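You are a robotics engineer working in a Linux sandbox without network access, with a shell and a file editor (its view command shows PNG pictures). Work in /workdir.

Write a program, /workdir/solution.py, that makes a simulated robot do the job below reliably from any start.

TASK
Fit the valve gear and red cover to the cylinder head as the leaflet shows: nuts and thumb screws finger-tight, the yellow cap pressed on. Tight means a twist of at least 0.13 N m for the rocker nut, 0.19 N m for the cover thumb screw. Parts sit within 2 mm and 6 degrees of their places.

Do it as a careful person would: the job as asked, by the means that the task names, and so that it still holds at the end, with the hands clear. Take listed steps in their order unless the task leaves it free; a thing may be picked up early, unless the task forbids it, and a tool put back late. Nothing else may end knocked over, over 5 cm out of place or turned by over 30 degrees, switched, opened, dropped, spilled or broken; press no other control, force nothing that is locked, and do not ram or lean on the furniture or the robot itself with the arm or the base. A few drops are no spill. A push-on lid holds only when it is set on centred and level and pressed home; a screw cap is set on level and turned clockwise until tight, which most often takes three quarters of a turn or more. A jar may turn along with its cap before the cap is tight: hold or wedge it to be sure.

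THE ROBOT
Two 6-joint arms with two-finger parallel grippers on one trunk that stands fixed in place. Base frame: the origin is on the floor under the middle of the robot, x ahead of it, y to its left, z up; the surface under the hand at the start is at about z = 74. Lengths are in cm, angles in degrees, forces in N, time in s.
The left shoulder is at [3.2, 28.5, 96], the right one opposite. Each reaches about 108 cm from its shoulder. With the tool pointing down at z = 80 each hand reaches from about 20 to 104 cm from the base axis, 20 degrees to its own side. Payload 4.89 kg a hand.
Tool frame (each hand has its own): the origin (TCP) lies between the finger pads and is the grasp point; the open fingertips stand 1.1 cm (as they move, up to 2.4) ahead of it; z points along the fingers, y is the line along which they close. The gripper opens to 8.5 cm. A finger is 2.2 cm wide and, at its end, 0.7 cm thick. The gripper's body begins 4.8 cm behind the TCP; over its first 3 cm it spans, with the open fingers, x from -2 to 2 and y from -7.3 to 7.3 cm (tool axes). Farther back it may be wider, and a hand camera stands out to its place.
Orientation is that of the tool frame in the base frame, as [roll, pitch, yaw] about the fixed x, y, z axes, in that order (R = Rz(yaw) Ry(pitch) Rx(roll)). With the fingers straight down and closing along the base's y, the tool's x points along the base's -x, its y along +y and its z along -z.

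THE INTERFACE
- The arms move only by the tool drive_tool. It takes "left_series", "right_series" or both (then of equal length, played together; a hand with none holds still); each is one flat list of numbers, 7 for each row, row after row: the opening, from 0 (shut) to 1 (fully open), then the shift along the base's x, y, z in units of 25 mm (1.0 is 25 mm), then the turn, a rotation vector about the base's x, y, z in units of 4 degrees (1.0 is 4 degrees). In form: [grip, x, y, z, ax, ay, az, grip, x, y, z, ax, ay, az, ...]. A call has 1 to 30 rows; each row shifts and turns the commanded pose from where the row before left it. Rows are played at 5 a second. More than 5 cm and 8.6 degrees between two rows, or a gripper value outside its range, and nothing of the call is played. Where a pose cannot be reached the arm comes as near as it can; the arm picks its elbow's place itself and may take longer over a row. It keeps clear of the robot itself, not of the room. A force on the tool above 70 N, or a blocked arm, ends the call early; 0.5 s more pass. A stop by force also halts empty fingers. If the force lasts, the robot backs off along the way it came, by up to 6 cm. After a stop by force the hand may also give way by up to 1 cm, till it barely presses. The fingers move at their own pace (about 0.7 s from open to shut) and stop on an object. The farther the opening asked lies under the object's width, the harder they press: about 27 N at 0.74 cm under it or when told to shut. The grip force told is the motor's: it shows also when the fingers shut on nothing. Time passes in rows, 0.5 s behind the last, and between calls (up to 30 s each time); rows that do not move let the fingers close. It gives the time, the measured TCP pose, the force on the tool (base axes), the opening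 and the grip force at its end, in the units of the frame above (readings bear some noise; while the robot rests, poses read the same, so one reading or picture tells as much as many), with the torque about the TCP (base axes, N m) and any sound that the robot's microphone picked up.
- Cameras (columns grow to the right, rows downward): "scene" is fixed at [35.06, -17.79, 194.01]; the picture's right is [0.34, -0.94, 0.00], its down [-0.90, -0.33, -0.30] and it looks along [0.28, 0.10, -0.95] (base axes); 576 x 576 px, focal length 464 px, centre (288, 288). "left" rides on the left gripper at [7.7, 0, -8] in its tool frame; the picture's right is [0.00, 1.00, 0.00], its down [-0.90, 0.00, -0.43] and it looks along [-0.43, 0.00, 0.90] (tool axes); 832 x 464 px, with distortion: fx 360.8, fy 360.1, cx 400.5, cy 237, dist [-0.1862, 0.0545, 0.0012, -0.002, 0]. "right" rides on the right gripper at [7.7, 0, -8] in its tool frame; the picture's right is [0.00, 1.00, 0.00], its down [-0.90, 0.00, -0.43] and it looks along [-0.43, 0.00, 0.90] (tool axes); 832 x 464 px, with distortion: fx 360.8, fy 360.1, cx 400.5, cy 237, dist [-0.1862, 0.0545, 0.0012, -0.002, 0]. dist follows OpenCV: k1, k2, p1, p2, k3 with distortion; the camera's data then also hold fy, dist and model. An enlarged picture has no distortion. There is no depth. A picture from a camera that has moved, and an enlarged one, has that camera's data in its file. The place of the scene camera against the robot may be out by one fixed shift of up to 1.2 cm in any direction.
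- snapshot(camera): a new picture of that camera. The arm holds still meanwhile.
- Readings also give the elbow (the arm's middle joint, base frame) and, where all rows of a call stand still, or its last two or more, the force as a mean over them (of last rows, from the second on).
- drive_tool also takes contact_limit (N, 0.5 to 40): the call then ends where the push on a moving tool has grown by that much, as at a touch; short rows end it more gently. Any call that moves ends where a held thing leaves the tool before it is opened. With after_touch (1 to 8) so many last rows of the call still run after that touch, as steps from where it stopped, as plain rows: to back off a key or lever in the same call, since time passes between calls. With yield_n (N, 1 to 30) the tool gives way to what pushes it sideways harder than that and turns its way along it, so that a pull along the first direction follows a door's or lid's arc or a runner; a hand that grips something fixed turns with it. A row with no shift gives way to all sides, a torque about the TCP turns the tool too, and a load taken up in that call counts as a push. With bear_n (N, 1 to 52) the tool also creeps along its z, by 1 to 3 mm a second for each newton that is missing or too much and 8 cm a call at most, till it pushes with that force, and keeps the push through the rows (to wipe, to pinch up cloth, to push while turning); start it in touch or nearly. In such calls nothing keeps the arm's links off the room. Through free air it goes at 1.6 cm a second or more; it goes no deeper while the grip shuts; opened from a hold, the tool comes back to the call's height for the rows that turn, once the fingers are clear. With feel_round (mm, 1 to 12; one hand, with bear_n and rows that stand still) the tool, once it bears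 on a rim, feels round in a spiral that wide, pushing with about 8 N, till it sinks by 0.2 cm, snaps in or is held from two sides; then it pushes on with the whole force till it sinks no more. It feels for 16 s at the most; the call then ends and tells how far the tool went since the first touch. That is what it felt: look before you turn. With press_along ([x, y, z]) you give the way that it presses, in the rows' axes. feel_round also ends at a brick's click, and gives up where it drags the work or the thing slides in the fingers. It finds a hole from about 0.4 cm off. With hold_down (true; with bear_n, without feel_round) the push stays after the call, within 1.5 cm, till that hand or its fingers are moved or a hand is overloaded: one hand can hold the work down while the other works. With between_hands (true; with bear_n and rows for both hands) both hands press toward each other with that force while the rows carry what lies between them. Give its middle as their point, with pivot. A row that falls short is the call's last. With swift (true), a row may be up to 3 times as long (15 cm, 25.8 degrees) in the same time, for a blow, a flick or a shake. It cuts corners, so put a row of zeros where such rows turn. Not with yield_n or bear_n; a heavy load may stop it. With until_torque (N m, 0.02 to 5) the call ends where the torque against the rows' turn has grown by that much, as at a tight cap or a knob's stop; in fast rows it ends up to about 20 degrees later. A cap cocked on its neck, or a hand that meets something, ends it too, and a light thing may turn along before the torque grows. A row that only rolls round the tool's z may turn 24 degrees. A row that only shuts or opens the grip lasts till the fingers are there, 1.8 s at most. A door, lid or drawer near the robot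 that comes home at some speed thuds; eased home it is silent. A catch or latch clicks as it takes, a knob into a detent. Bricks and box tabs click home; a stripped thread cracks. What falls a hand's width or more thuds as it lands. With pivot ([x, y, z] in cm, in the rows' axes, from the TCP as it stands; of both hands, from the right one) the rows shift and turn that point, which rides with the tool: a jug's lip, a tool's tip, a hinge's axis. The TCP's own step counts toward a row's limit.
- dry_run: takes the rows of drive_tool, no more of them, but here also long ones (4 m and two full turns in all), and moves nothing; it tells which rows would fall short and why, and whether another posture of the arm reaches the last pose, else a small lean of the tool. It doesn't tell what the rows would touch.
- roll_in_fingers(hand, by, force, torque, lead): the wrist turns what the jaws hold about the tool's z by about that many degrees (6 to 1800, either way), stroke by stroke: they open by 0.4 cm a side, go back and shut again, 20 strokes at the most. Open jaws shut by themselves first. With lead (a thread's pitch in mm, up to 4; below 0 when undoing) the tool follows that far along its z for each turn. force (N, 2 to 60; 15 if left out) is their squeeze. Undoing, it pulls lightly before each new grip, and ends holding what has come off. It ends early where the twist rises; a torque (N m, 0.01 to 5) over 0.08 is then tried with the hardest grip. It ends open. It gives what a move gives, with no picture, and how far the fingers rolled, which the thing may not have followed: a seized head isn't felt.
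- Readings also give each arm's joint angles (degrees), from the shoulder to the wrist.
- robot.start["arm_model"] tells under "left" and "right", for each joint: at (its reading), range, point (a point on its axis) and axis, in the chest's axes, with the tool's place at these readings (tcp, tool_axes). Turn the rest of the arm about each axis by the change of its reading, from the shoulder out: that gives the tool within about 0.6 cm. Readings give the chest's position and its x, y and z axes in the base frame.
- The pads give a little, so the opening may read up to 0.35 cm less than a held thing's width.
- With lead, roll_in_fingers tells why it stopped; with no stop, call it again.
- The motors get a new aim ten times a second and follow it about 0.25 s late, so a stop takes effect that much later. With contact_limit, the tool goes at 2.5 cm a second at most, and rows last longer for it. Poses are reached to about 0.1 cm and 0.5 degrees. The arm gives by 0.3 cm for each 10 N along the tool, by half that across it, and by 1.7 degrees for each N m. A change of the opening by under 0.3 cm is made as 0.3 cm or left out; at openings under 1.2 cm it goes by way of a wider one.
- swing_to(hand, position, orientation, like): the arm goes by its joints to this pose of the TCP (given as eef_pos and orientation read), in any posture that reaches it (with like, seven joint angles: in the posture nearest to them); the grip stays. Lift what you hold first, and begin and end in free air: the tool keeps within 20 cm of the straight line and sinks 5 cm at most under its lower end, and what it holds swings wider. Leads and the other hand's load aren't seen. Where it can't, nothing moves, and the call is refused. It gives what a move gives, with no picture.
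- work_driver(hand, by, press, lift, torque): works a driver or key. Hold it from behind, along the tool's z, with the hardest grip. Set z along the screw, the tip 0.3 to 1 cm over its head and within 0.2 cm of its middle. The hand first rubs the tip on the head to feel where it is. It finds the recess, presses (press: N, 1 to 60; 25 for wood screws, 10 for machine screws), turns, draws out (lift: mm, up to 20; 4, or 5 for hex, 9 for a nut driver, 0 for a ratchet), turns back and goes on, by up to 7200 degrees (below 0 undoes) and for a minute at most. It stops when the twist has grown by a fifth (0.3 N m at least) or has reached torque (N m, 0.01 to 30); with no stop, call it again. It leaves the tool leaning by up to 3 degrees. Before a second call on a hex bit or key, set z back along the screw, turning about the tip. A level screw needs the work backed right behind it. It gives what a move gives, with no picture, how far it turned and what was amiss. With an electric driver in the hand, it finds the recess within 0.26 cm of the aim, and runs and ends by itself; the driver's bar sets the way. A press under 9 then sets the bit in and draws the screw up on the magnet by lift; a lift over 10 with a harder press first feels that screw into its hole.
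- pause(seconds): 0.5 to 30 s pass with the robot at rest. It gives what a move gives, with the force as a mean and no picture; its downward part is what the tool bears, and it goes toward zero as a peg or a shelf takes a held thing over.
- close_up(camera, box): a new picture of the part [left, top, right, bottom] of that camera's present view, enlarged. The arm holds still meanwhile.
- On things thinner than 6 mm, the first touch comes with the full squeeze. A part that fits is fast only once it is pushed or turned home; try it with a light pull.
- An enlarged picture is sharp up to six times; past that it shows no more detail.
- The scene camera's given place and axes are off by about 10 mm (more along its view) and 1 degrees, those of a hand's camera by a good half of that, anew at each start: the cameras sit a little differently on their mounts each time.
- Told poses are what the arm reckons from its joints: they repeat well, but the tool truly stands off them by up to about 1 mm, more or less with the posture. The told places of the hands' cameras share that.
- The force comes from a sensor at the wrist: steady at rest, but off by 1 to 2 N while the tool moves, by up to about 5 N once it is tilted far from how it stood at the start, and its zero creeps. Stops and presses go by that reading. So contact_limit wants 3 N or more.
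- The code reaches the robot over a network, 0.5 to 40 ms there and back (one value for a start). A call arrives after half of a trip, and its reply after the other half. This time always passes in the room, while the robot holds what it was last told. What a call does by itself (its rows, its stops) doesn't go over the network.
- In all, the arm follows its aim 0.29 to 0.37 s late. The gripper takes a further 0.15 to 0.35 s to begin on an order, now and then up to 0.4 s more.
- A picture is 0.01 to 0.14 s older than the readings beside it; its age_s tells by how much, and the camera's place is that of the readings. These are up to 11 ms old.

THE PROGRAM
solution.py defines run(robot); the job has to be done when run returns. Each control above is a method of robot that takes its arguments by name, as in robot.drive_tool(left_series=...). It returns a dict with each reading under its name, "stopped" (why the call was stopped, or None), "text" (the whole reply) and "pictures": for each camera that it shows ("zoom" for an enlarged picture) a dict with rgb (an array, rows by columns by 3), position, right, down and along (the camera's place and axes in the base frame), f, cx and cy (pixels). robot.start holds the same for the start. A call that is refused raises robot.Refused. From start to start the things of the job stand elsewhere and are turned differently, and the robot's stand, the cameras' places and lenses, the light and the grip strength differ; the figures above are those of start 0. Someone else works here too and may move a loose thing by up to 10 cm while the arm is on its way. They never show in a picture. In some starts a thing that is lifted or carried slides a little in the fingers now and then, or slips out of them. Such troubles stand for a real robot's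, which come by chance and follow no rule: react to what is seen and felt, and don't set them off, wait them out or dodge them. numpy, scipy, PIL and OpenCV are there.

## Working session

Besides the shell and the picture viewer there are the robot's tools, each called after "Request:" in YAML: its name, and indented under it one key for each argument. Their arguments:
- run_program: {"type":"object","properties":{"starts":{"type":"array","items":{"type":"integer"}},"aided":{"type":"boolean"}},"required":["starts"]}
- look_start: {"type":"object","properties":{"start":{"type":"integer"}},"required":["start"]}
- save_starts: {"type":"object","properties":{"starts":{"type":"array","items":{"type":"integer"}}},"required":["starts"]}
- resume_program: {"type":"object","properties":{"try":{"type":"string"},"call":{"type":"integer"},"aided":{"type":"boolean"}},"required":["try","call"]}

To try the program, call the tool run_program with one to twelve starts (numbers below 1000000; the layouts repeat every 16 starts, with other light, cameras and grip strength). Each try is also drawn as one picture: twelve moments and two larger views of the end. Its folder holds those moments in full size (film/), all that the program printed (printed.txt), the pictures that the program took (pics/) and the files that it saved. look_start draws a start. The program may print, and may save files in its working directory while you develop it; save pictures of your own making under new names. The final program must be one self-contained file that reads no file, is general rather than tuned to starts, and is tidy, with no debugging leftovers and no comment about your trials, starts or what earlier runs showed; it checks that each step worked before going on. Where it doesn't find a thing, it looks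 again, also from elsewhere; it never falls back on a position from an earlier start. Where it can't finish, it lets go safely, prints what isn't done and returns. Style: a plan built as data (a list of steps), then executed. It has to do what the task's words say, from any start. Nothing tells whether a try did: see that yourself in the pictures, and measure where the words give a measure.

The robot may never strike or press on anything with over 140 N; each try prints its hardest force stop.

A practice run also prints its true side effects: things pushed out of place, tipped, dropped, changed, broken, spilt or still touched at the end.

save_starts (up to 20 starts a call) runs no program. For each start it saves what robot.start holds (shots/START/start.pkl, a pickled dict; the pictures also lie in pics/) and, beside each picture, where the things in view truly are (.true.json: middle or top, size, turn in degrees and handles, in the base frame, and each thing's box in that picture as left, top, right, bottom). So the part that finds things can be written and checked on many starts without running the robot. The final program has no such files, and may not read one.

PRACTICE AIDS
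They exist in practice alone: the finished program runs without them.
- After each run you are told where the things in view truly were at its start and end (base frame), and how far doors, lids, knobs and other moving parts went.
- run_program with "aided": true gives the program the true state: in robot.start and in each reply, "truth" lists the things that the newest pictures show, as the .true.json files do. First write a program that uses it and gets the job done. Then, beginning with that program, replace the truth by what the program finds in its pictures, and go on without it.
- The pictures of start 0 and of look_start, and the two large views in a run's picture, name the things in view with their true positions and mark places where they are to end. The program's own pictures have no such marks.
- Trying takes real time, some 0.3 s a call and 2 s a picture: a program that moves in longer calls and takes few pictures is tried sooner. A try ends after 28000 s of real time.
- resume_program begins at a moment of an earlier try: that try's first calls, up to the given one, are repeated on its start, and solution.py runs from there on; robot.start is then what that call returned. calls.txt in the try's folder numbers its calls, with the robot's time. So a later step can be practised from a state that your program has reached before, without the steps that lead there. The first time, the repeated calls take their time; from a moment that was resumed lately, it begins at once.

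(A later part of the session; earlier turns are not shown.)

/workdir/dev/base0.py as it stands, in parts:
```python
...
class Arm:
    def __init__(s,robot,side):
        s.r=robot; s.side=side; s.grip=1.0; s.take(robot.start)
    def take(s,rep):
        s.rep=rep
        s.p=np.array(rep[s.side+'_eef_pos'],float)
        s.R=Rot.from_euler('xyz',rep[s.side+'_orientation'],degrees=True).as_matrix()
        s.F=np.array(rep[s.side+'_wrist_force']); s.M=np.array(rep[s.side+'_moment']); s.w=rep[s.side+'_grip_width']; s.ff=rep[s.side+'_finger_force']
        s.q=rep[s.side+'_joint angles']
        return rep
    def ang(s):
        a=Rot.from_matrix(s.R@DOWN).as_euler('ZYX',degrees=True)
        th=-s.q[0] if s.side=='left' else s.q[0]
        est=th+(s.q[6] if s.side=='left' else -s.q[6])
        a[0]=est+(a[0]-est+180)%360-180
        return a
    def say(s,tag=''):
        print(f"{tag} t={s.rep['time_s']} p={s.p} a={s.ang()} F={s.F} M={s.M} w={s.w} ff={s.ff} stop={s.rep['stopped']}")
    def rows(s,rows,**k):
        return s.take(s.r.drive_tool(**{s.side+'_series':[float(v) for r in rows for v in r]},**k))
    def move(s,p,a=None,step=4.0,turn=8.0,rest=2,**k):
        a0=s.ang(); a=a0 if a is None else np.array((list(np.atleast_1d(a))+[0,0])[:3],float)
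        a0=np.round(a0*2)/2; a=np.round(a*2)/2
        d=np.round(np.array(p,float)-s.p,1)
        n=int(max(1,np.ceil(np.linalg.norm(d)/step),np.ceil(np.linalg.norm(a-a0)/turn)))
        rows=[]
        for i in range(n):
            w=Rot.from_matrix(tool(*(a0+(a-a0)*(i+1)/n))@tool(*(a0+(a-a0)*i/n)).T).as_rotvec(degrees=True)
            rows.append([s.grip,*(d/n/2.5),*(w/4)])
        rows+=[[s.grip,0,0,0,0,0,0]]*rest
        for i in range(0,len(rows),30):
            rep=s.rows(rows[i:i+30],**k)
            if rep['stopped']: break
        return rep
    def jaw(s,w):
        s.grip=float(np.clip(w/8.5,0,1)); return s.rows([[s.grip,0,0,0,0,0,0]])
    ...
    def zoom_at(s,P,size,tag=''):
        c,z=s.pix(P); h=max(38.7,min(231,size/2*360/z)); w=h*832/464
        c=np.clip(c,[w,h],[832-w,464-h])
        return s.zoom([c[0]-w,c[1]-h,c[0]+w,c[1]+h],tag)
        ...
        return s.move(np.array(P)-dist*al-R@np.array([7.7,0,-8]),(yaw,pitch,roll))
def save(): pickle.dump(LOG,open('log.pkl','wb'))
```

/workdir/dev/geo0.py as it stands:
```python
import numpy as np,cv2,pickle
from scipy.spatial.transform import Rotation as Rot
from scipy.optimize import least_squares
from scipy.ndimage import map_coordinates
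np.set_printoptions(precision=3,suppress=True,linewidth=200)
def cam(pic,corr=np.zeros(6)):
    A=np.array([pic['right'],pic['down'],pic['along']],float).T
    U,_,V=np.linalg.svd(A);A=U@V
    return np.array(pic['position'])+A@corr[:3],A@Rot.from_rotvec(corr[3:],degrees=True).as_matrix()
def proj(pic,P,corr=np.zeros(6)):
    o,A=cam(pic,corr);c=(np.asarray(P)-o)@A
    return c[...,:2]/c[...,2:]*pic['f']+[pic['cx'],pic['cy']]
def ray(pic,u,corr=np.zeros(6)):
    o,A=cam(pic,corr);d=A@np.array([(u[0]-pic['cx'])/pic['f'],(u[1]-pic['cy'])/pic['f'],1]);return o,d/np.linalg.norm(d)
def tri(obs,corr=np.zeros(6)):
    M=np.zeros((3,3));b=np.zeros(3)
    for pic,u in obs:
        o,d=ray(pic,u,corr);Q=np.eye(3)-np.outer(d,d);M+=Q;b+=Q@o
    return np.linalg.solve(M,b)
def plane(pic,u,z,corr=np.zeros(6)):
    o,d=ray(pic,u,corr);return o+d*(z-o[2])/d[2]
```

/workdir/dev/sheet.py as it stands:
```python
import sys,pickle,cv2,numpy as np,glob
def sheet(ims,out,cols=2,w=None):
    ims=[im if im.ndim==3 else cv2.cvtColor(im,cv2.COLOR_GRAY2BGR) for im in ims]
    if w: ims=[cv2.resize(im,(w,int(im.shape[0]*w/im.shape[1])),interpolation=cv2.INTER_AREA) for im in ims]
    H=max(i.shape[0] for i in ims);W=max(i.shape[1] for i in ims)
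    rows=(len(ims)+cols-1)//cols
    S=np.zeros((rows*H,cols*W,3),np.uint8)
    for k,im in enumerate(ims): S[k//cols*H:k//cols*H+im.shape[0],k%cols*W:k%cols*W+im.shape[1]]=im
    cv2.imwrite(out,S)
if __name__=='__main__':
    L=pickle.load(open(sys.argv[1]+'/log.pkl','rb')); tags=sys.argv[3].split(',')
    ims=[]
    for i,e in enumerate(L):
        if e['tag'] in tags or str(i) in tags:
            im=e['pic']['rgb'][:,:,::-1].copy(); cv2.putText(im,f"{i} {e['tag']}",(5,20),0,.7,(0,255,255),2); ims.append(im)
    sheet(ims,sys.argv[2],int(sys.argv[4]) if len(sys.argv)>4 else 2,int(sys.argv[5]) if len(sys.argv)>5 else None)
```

View /workdir/view/a.png

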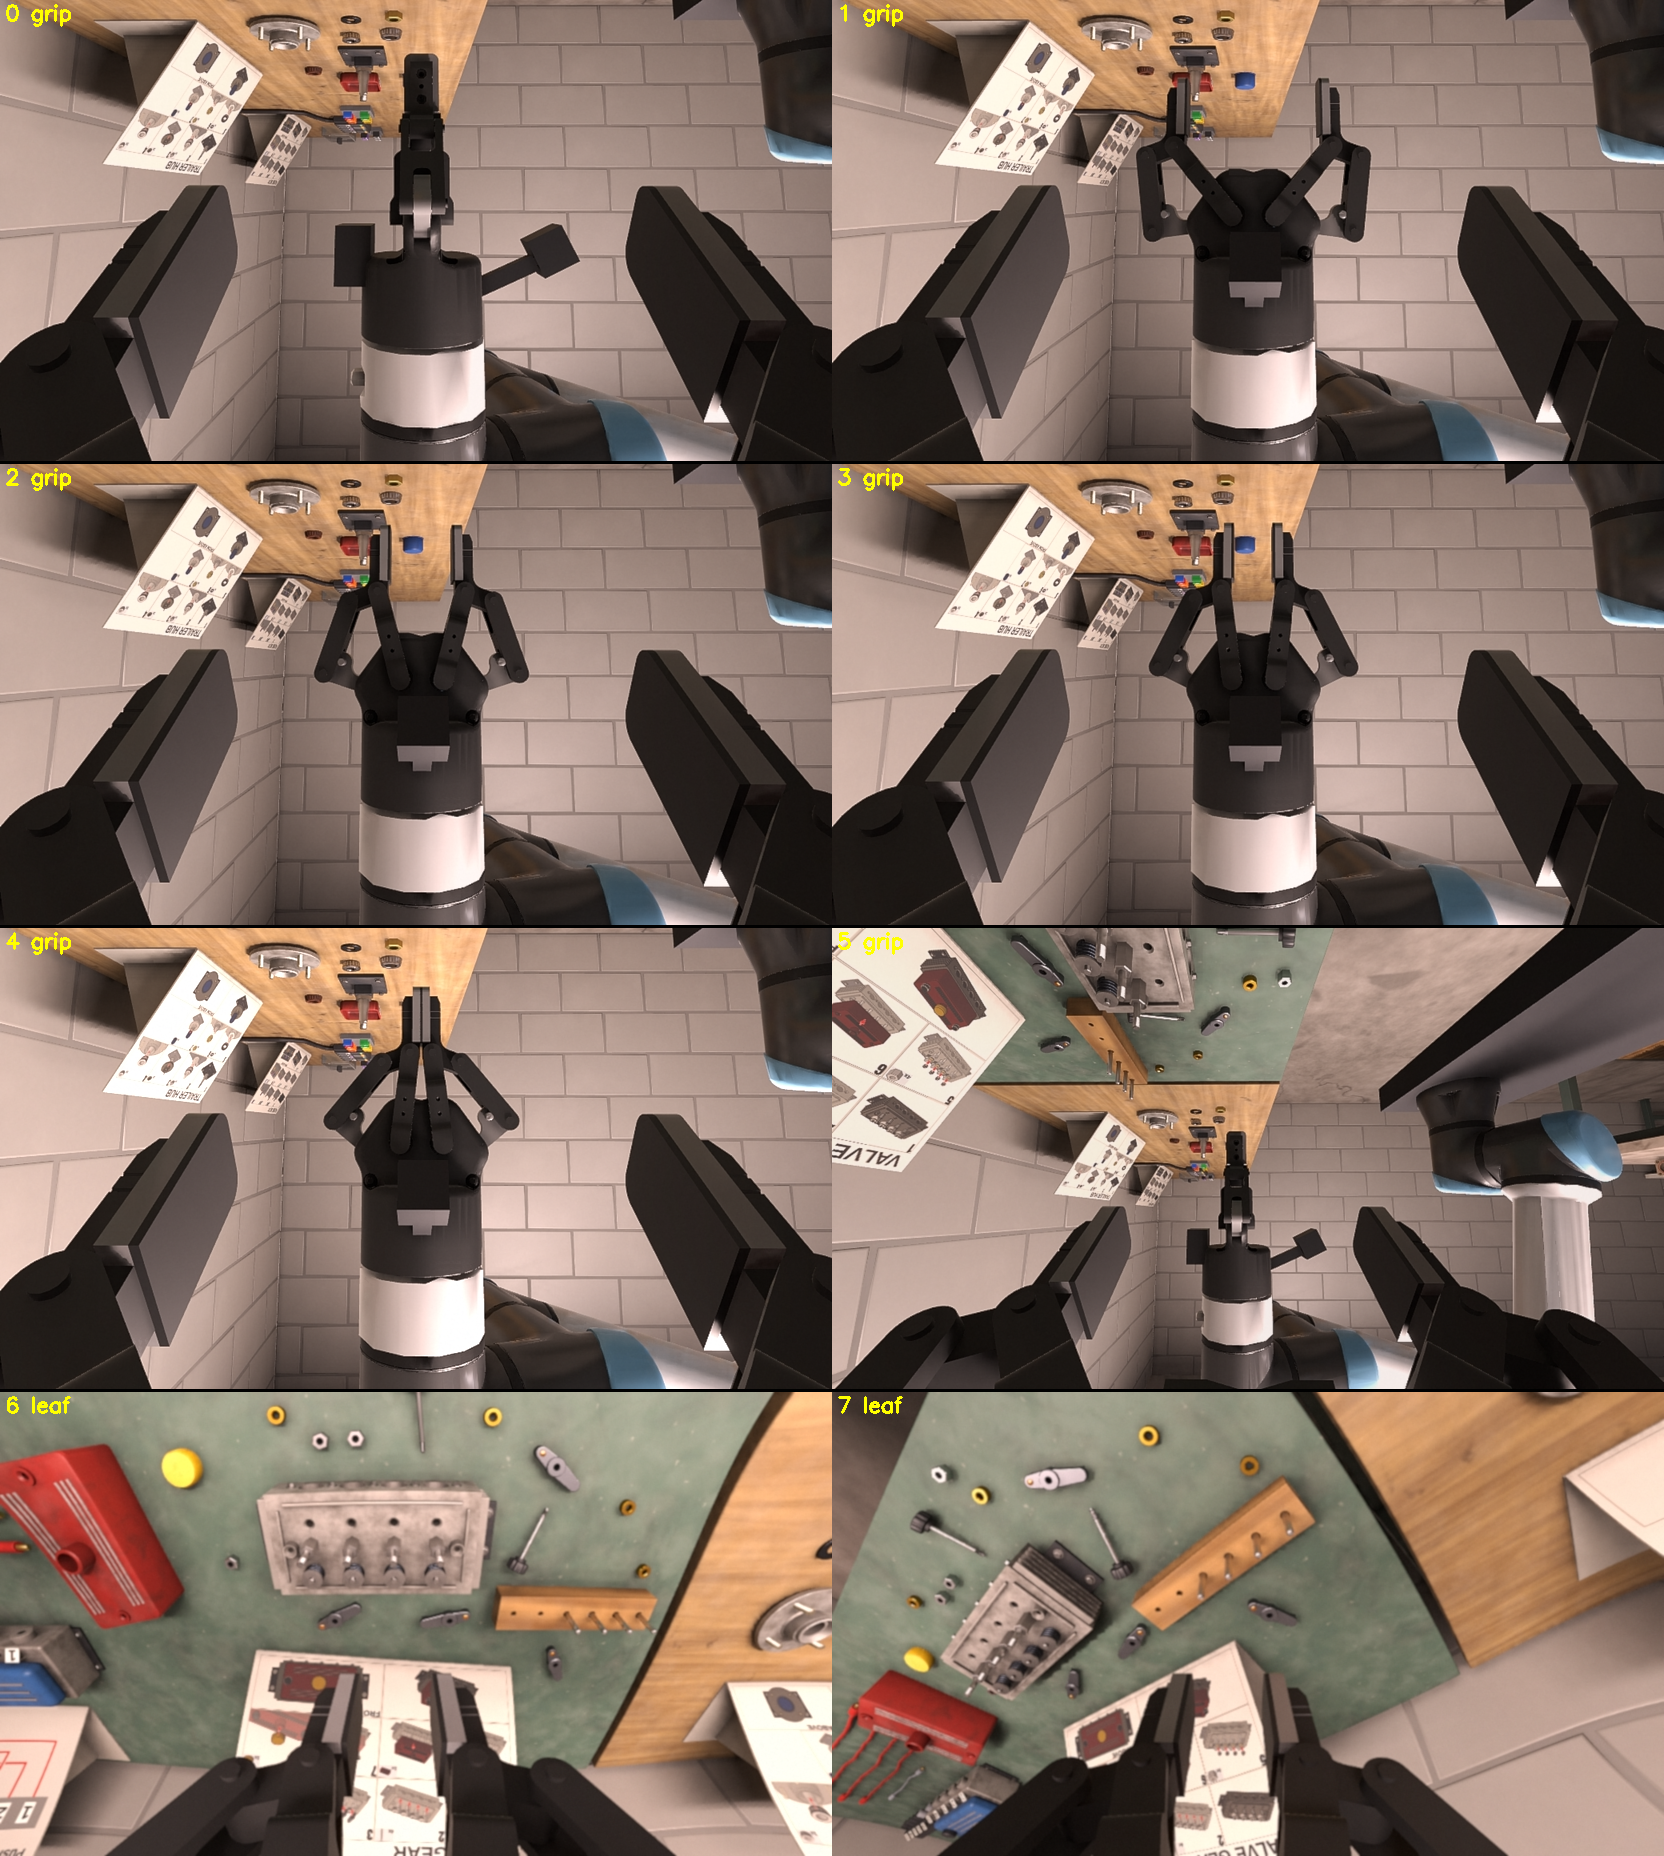

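```bash
cd /workdir; cat > dev/t6.py <<'EOF'
import sys;sys.path.insert(0,'dev')
from fit0 import *
L=pickle.load(open('runs/009_start2/log.pkl','rb'));c=np.array([-0.264,0.802,0.075,0.115,-0.582,-0.328])
def at(i,u,dy=0):
    o,d=ray(L[i]['pic'],u,c);p,R,w=L[i]['other'];P=o+d*(12+dy-o[1])/d[1];return R.T@(P-p)
for n,u in dict(tip=(421,54),tipL=(404,62),tipR=(438,62),k1L=(400,118),k1R=(443,118),k2L=(394,155),k2R=(449,155),k3L=(390,215),boxA=(335,225),boxB=(374,224),boxC=(335,286),camA=(521,241),camB=(557,222),camC=(579,257),camD=(544,278),bodyL=(362,330),bodyR=(483,330)).items(): print('side',n,at(0,u))
for i,pts in {1:dict(tip=(350,79),tipo=(343,80),back=(336,90),a=(334,137),b=(305,150),c=(312,240),palm=(425,171)),2:dict(tip=(385,61),back=(371,72),a=(369,120),b=(338,136),c=(314,210)),3:dict(tip=(397,59),back=(381,70),a=(380,118),b=(350,132),c=(317,202)),4:dict(tip=(421,59),back=(402,68),a=(401,115),b=(370,126),c=(324,195))}.items():
    for n,u in pts.items(): print(i,L[i]['other'][2],n,at(i,u))
EOF
python3 dev/t6.py
cat > dev/t7.py <<'EOF'
import sys;sys.path.insert(0,'dev')
from fit0 import *
from sheet import sheet
L=pickle.load(open('runs/006_start2/log.pkl','rb'));cl=np.array([0.272,0.12,-0.43,0.001,-0.317,-0.001]);cr=np.array([-0.264,0.802,0.075,0.115,-0.582,-0.328])
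def T(c,**o): return tri([(L[int(k[1:])]['pic'],u) for k,u in o.items()],c)
print('rocker hole',T(cl,v8=(388,223),v9=(389,210),v10=(395,252)),'dot',T(cl,v8=(306,172),v9=(312,151),v10=(341,301)))
for n,u in dict(hubL=(343,211),hubR=(437,211),holeL=(372,210),holeR=(407,210)).items(): print(n,plane(L[9]['pic'],u,75.43,cl))
for n,u in dict(e0=(289,131),e1=(528,313),s0a=(331,126),s0b=(292,173),s1a=(524,272),s1b=(487,318),h1a=(438,196),h1b=(397,259),h0a=(391,163),h0b=(343,219)).items(): print(n,plane(L[9]['pic'],u,75.2,cl))
print('collar',T(cl,v11=(401,237),v12=(402,218),v13=(404,243)))
print('nut',T(cl,v14=(399,248),v15=(400,215),v16=(402,256)))
print('screw tip',T(cl,v17=(538,57),v18=(526,47),v19=(225,111)),'thread',T(cl,v17=(513,109),v18=(507,98),v19=(281,129)),'neck',T(cl,v17=(426,296),v18=(425,317),v19=(503,222)))
for n,u in dict(a=(362,317),b=(465,356),c=(347,360),d=(448,401),e=(393,307),f=(451,329),g=(388,322),h=(417,312),i=(434,318)).items(): print('knob',n,plane(L[18]['pic'],u,75.3,cl))
print('rod tip',T(cl,v20=(406,291),v21=(407,233),v22=(409,293)),'hole',T(cl,v20=(409,178),v21=(408,216),v22=(409,180)),'h5',T(cl,v20=(258,177),v21=(260,215),v22=(410,383)),'h6',T(cl,v20=(107,177),v21=(112,216)))
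print('block corners',T(cl,v20=(1,88),v21=(28,113),v22=(328,427)),T(cl,v20=(51,255),v21=(35,318),v22=(496,427)))
print('cover neck',T(cr,v23=(426,228),v24=(426,215),v25=(424,239)),'h',T(cr,v23=(243,268),v24=(239,280),v25=(483,332)),T(cr,v23=(625,139),v24=(616,141),v25=(338,28)))
print('stripe ends',T(cr,v23=(228,183),v24=(231,187)),T(cr,v23=(572,58),v24=(560,62)),T(cr,v23=(243,212),v24=(244,218)),T(cr,v23=(305,330),v24=(298,355)))
print('cap',T(cr,v26=(462,150),v27=(462,128),v28=(401,208)))
L=pickle.load(open('runs/009_start2/log.pkl','rb'))
EOF
python3 dev/t7.py
```

```text
side tip [-0.063 -0.01   2.709]
side tipL [-1.208 -0.01   2.147]
side tipR [ 1.086 -0.01   2.157]
side k1L [-1.437 -0.01  -1.677]
side k1R [ 1.413 -0.01  -1.662]
side k2L [-1.804 -0.01  -4.133]
side k2R [ 1.799 -0.01  -4.111]
side k3L [-2.014 -0.01  -7.996]
side boxA [-5.538 -0.01  -8.65 ]
side boxB [-3.034 -0.01  -8.57 ]
side boxC [ -5.423  -0.01  -12.414]
side camA [ 6.36  -0.01  -9.565]
side camB [ 8.695 -0.01  -8.362]
side camC [ 10.003  -0.01  -10.526]
side camD [  7.746  -0.01  -11.826]
side bodyL [ -3.66   -0.01  -15.031]
side bodyR [  3.86   -0.01  -14.967]
1 8.51 tip [ 0.002 -4.817  0.956]
1 8.51 tipo [ 0.001 -5.285  0.884]
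1 8.51 back [-0.    -5.734  0.196]
1 8.51 a [-0.    -5.764 -2.969]
1 8.51 b [-0.003 -7.645 -3.843]
1 8.51 c [-0.002 -6.955 -9.602]
1 8.51 palm [ 0.01   0.25  -5.153]
2 3.99 tip [ 0.006 -2.485  2.216]
2 3.99 back [ 0.004 -3.415  1.448]
2 3.99 a [ 0.004 -3.478 -1.819]
2 3.99 b [ 0.    -5.502 -2.901]
2 3.99 c [-0.002 -6.901 -7.715]
3 2.51 tip [-0.003 -1.687  2.36 ]
3 2.51 back [-0.005 -2.754  1.59 ]
3 2.51 a [-0.005 -2.761 -1.679]
3 2.51 b [-0.008 -4.726 -2.629]
3 2.51 c [-0.012 -6.736 -7.205]
4 0.0 tip [ 0.01  -0.056  2.37 ]
4 0.0 back [ 0.008 -1.332  1.738]
4 0.0 a [ 0.008 -1.36  -1.468]
4 0.0 b [ 0.004 -3.403 -2.22 ]
4 0.0 c [-0.001 -6.289 -6.754]
rocker hole [58.121 23.802 75.431] dot [56.666 21.889 75.233]
hubL [58.16  22.664 75.43 ]
hubR [58.157 24.985 75.43 ]
holeL [58.134 23.38  75.43 ]
holeR [58.133 24.244 75.43 ]
e0 [56.196 21.323 75.2  ]
e1 [60.744 27.287 75.2  ]
s0a [56.072 22.362 75.2  ]
s0b [57.234 21.387 75.2  ]
s1a [59.704 27.174 75.2  ]
s1b [60.873 26.256 75.2  ]
h1a [57.8   25.013 75.2  ]
h1b [59.381 23.992 75.2  ]
h0a [56.982 23.844 75.2  ]
h0b [58.378 22.647 75.2  ]
collar [52.974 15.59  74.895]
nut [48.227 14.572 75.356]
screw tip [63.579 23.997 74.285] thread [64.888 23.51  74.396] neck [70.28  21.388 75.27 ]
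knob a [70.316 19.834 75.3  ]
knob b [71.327 22.414 75.3  ]
knob c [71.41  19.445 75.3  ]
knob d [72.481 21.984 75.3  ]
knob e [70.067 20.613 75.3  ]
knob f [70.636 22.064 75.3  ]
knob g [70.447 20.485 75.3  ]
knob h [70.198 21.213 75.3  ]
knob i [70.353 21.638 75.3  ]
rod tip [77.986 28.979 81.4  ] hole [77.963 28.994 77.09 ] h5 [77.45  25.017 79.438] h6 [77.953 20.99  77.108]
block corners [75.188 18.854 77.104] [80.713 18.852 77.134]
cover neck [ 65.983 -35.189  83.798] h [ 75.535 -33.424  81.396] [ 56.537 -36.994  81.501]
stripe ends [ 75.043 -37.909  81.311] [ 58.567 -41.024  81.262] [ 74.73  -36.337  81.33 ] [ 73.384 -29.254  81.391]
cap [ 57.765 -21.858  75.833]
```

```bash
cd /workdir; python3 - <<'EOF'
s=open('dev/base0.py').read()
s=s.replace("s.grip=1.0; s.take(robot.start)","s.grip=1.0 if robot.start[side+'_finger_force']<5 else 0.0; s.take(robot.start); s.a=s.ang()")
s=s.replace("""a0=s.ang(); a=a0 if""","""a0=s.a; a=a0 if""").replace("        a0=np.round(a0*2)/2; a=np.round(a*2)/2\n","        s.a=a\n")
s=s.replace("def save()","""def down(A,dz,lim=5,step=.2,tag='down'):
    n=int(np.ceil(abs(dz)/step)); rep=None
    for i in range(0,n,28):
        rep=A.rows([[A.grip,0,0,-dz/n/2.5,0,0,0]]*min(28,n-i),contact_limit=lim)
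        if rep['stopped']: break
    A.say(tag); extra(rep); return rep
def extra(rep):
    for l in rep['text'].split('\\n'):
        if not l.startswith(('left','right','chest','time_s')): print('    >',l)
def save()""")
open('dev/base0.py','w').write(s)
EOF
cat > dev/e6.py <<'EOF'
def run(robot):
    L=Arm(robot,'left'); R=Arm(robot,'right')
    R.move([55,-22,108],90); R.move([67,-22,95],(90,-45,0)); R.say()
    H=np.array([66.97,1.99,79.76])
    def inhand(tag,size=5,dz=1.5): L.zoom_at(L.p+L.R@[0,0,dz],size,tag)
    def side(tag,P,size=8): R.zoom_at(P,size,tag)
    hole=H+[-2.8,-7.2,0]; stud=H+[-.4,-7.2,5.85]
    # rod
    L.move([78,29,92],0); L.jaw(3); L.move([78,29,82.3]); L.jaw(0); L.say('rod grip')
    L.move([78,29,94]); L.say('lifted'); inhand('rod',9,3.5)
    L.move([hole[0],hole[1],94]); L.move([hole[0],hole[1],88.0]); L.say(); inhand('rod',9,4.5); side('rod',hole+[0,0,3])
    down(L,5.6); side('rod',hole+[0,0,3]); L.jaw(2); L.say('open'); L.move(L.p+[0,0,5]); side('rod',hole+[0,0,3],5)
    # rocker
    L.move([L.p[0],L.p[1],92]); L.move([58.12,23.8,92],53); L.jaw(3.6); L.move([58.12,23.8,76.6]); L.say(); L.jaw(0); L.say('rocker grip'); inhand('rocker')
    L.move([58.12,23.8,92]); L.move([stud[0],stud[1],92],0); inhand('rocker',8); side('rocker',L.p-[0,0,2],7)
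    L.move([stud[0],stud[1],88.8]); down(L,4.5); inhand('rocker',8); side('rocker',hole+[2,0,3],7); L.jaw(3.4); L.move(L.p+[0,0,6]); L.zoom_at(stud-[0,0,2],9,'rocker')
    # collar
    L.move([L.p[0],L.p[1],92]); L.move([52.97,15.59,92],0); L.jaw(3.2); L.move([52.97,15.59,76.55]); L.jaw(0); L.say('collar grip')
    L.move([52.97,15.59,92]); L.move([stud[0],stud[1],92],0); inhand('collar',3)
    L.move([stud[0],stud[1],88.8]); down(L,3.5); L.jaw(3.0); L.move(L.p+[0,0,6]); L.zoom_at(stud-[0,0,2],6,'collar')
    # nut
    L.move([L.p[0],L.p[1],92]); L.move([48.23,14.57,92],-4); L.jaw(3.2); L.move([48.23,14.57,76.6]); L.jaw(0); L.say('nut grip')
    L.move([48.23,14.57,92]); L.move([stud[0],stud[1],92],0); inhand('nut',3)
    L.move([stud[0],stud[1],88.8]); down(L,2.5,step=.1); side('nut',stud,5)
    for i in range(3):
        rep=L.take(robot.roll_in_fingers(hand='left',by=1800,force=15,torque=0.17,lead=1.25)); L.say('roll'); extra(rep); side('nut',stud,5)
        if 'twist' in rep['text']: break
    save()
EOF
cat dev/base0.py dev/e6.py > solution.py
```

```text
(no output)
```

Request:
run_program:
  starts: [2]
  aided: true

```text
start 2: the program ran to its end; ended at 247 s after 64 calls; force stops 0; side effects: none; picture: runs/010_start2/film.png
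truly, at the start (base frame, cm): pushrod middle [78.0, 41.0, 78.2], turned -90.0 degrees; rocker arm middle [80.5, 11.7, 74.7], turned -167.0 degrees; pivot collar middle [72.0, 41.1, 74.5], turned 80.0 degrees; pushrod middle [78.0, 37.0, 78.2], turned -90.0 degrees; rocker arm middle [89.7, 31.0, 74.7], turned -65.0 degrees; pivot collar middle [53.0, 15.6, 74.5], turned -124.0 degrees; pushrod middle [78.0, 33.0, 78.2], turned -90.0 degrees; rocker arm middle [58.5, 24.3, 74.7], turned -37.0 degrees; pivot collar middle [62.7, 35.3, 74.5], turned 145.0 degrees; pushrod middle [78.0, 29.0, 78.2], turned -90.0 degrees; rocker arm middle [80.1, -4.0, 74.7], turned 29.0 degrees; pivot collar middle [52.6, -8.9, 74.5], turned 53.0 degrees; rocker cover middle [66.0, -35.1, 78.9], turned -170.0 degrees; rocker nut middle [48.3, 14.6, 74.7], turned -34.0 degrees; rocker nut middle [55.7, -4.0, 74.7], turned -41.0 degrees; rocker nut middle [55.6, 0.1, 74.7], turned -178.0 degrees
truly, at the end (base frame, cm): pushrod middle [78.0, 41.0, 78.2], turned -90.0 degrees; rocker arm middle [80.5, 11.7, 74.7], turned -167.0 degrees; pivot collar middle [72.0, 41.1, 74.5], turned 80.0 degrees; pushrod middle [78.0, 37.0, 78.2], turned -90.0 degrees; rocker arm middle [89.7, 31.0, 74.7], turned -65.0 degrees; pivot collar middle [66.6, -5.1, 84.3], turned -124.0 degrees; pushrod middle [78.0, 33.0, 78.2], turned -90.0 degrees; rocker arm middle [67.1, -5.1, 83.0], turned -90.0 degrees; pivot collar middle [62.7, 35.3, 74.5], turned 145.0 degrees; pushrod middle [64.2, -5.2, 79.0], turned -90.0 degrees; rocker arm middle [80.1, -4.0, 74.7], turned 29.0 degrees; pivot collar middle [52.6, -8.9, 74.5], turned 53.0 degrees; rocker cover middle [66.0, -35.1, 78.9], turned -170.0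 degrees; rocker nut middle [66.6, -5.2, 85.5], turned -46.0 degrees; rocker nut middle [55.7, -4.0, 74.7], turned -41.0 degrees; rocker nut middle [55.6, 0.1, 74.7], turned -178.0 degrees
[ 0.4 -0.2  0.5] M=[0.02 0.06 0.01] w=1.95 ff=0.0 stop=None
 t=35.7 p=[58.16 23.8  76.71] a=[53.1  0.1  0.1] F=[-0.2  0.1  0.2] M=[-0.01 -0.02  0.  ] w=3.63 ff=0.0 stop=None
rocker grip t=37.1 p=[58.16 23.79 76.72] a=[53.1  0.1  0.1] F=[-0.4  0.5  0.2] M=[-0.07 -0.04  0.  ] w=2.41 ff=31.8 stop=None
down t=48.0 p=[66.55 -5.2  84.98] a=[0.3 0.1 0.2] F=[-0.3  0.3  1. ] M=[-0.06 -0.03  0.01] w=2.41 ff=31.7 stop=stopped in row 22 (left hand): the force on the tool changed by as much as was asked; the commanded pose now lies on the row's line, as far along as the tool got
    > stopped in row 22 (left hand): the force on the tool changed by as much as was asked; the commanded pose now lies on the row's line, as far along as the tool got
collar grip t=59.7 p=[52.97 15.61 76.57] a=[ 0.2 -0.1  0. ] F=[-0.8  0.6  0.4] M=[-0.09 -0.12  0.01] w=1.95 ff=31.3 stop=None
down t=69.2 p=[66.55 -5.16 86.36] a=[ 0.2 -0.1  0. ] F=[-0.1 -0.1  0.5] M=[ 0.02 -0.03  0.  ] w=1.95 ff=32.2 stop=stopped in row 17 (left hand): the force on the tool changed by as much as was asked; the commanded pose now lies on the row's line, as far along as the tool got
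    > stopped in row 17 (left hand): the force on the tool changed by as much as was asked; the commanded pose now lies on the row's line, as far along as the tool got
nut grip t=80.0 p=[48.25 14.55 76.63] a=[-4.   0.  -0.1] F=[ 0.1 -0.1  0.5] M=[ 0.02  0.03 -0.01] w=1.68 ff=31.1 stop=None
down t=88.3 p=[66.53 -5.24 88.14] a=[ 0.  -0.1 -0. ] F=[-0.1  0.   0.8] M=[-0.02 -0.01 -0.01] w=1.68 ff=31.7 stop=stopped in row 11 (left hand): the force on the tool changed by as much as was asked; the commanded pose now lies on the row's line, as far along as the tool got
    > stopped in row 11 (left hand): the force on the tool changed by as much as was asked; the commanded pose now lies on the row's line, as far along as the tool got
roll t=151.8 p=[66.59 -5.24 87.87] a=[-179.7   -0.9    0.3] F=[-0.1  0.2  0.3] M=[-0.03  0.   -0.02] w=2.61 ff=0.0 stop=None
    > fingers rolled: 1080.0
    > strokes: 7
roll t=213.5 p=[66.56 -5.27 87.54] a=[-179.7   -1.1   -0.7] F=[-0.1  0.   0. ] M=[ 0.   -0.02 -0.01] w=2.61 ff=0.1 stop=None
    > fingers rolled: 900.0
    > strokes: 6
roll t=246.8 p=[66.59 -5.26 87.56] a=[-14.8   1.   -0.1] F=[-0.5 -0.2 -0.2] M=[ 0.02 -0.07 -0.02] w=2.64 ff=0.1 stop=the twist at the wrist rose to the torque asked for
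    > fingers rolled: 181.0
    > strokes: 4
    > stopped: the twist at the wrist rose to the torque asked for
```

```bash
cd /workdir; d=$(ls -d runs/* | tail -1); cat $d/printed.txt; python3 dev/sheet.py $d view/a.png rod,rocker,collar,nut 3 555
```

```text
 t=5.8 p=[ 66.98 -21.99  94.99] a=[ 90.2 -45.    0. ] F=[-0.3  1.4  0.1] M=[-0.13 -0.05 -0.06] w=8.51 ff=0.0 stop=None
rod grip t=13.5 p=[78.03 28.96 82.29] a=[ 0.  0. -0.] F=[0.  0.  0.3] M=[0.01 0.   0.  ] w=0.79 ff=32.0 stop=None
lifted t=15.1 p=[78.05 28.97 94.05] a=[ 0.  0. -0.] F=[-0.1  0.3 -0.5] M=[-0.05 -0.02 -0.02] w=0.79 ff=32.1 stop=None
 t=19.7 p=[64.22 -5.25 87.98] a=[ 0.  0. -0.] F=[-0.3  0.3 -0.3] M=[-0.04 -0.01  0.02] w=0.79 ff=31.3 stop=None
down t=25.8 p=[64.24 -5.26 83.08] a=[ 0.  0. -0.] F=[ 0.2 -0.1  0.5] M=[-0.01  0.    0.  ] w=0.79 ff=32.2 stop=stopped in row 27 (left hand): the force on the tool changed by as much as was asked; the commanded pose now lies on the row's line, as far along as the tool got
    > stopped in row 27 (left hand): the force on the tool changed by as much as was asked; the commanded pose now lies on the row's line, as far along as the tool got
open t=27.1 p=[64.24 -5.26 83.08] a=[ 0.  0. -0.] F=[ 0.4 -0.2  0.5] M=[0.02 0.06 0.01] w=1.95 ff=0.0 stop=None
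 t=35.7 p=[58.16 23.8  76.71] a=[53.1  0.1  0.1] F=[-0.2  0.1  0.2] M=[-0.01 -0.02  0.  ] w=3.63 ff=0.0 stop=None
rocker grip t=37.1 p=[58.16 23.79 76.72] a=[53.1  0.1  0.1] F=[-0.4  0.5  0.2] M=[-0.07 -0.04  0.  ] w=2.41 ff=31.8 stop=None
down t=48.0 p=[66.55 -5.2  84.98] a=[0.3 0.1 0.2] F=[-0.3  0.3  1. ] M=[-0.06 -0.03  0.01] w=2.41 ff=31.7 stop=stopped in row 22 (left hand): the force on the tool changed by as much as was asked; the commanded pose now lies on the row's line, as far along as the tool got
    > stopped in row 22 (left hand): the force on the tool changed by as much as was asked; the commanded pose now lies on the row's line, as far along as the tool got
collar grip t=59.7 p=[52.97 15.61 76.57] a=[ 0.2 -0.1  0. ] F=[-0.8  0.6  0.4] M=[-0.09 -0.12  0.01] w=1.95 ff=31.3 stop=None
down t=69.2 p=[66.55 -5.16 86.36] a=[ 0.2 -0.1  0. ] F=[-0.1 -0.1  0.5] M=[ 0.02 -0.03  0.  ] w=1.95 ff=32.2 stop=stopped in row 17 (left hand): the force on the tool changed by as much as was asked; the commanded pose now lies on the row's line, as far along as the tool got
    > stopped in row 17 (left hand): the force on the tool changed by as much as was asked; the commanded pose now lies on the row's line, as far along as the tool got
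nut grip t=80.0 p=[48.25 14.55 76.63] a=[-4.   0.  -0.1] F=[ 0.1 -0.1  0.5] M=[ 0.02  0.03 -0.01] w=1.68 ff=31.1 stop=None
down t=88.3 p=[66.53 -5.24 88.14] a=[ 0.  -0.1 -0. ] F=[-0.1  0.   0.8] M=[-0.02 -0.01 -0.01] w=1.68 ff=31.7 stop=stopped in row 11 (left hand): the force on the tool changed by as much as was asked; the commanded pose now lies on the row's line, as far along as the tool got
    > stopped in row 11 (left hand): the force on the tool changed by as much as was asked; the commanded pose now lies on the row's line, as far along as the tool got
roll t=151.8 p=[66.59 -5.24 87.87] a=[-179.7   -0.9    0.3] F=[-0.1  0.2  0.3] M=[-0.03  0.   -0.02] w=2.61 ff=0.0 stop=None
    > fingers rolled: 1080.0
    > strokes: 7
roll t=213.5 p=[66.56 -5.27 87.54] a=[-179.7   -1.1   -0.7] F=[-0.1  0.   0. ] M=[ 0.   -0.02 -0.01] w=2.61 ff=0.1 stop=None
    > fingers rolled: 900.0
    > strokes: 6
roll t=246.8 p=[66.59 -5.26 87.56] a=[-14.8   1.   -0.1] F=[-0.5 -0.2 -0.2] M=[ 0.02 -0.07 -0.02] w=2.64 ff=0.1 stop=the twist at the wrist rose to the torque asked for
    > fingers rolled: 181.0
    > strokes: 4
    > stopped: the twist at the wrist rose to the torque asked for
```

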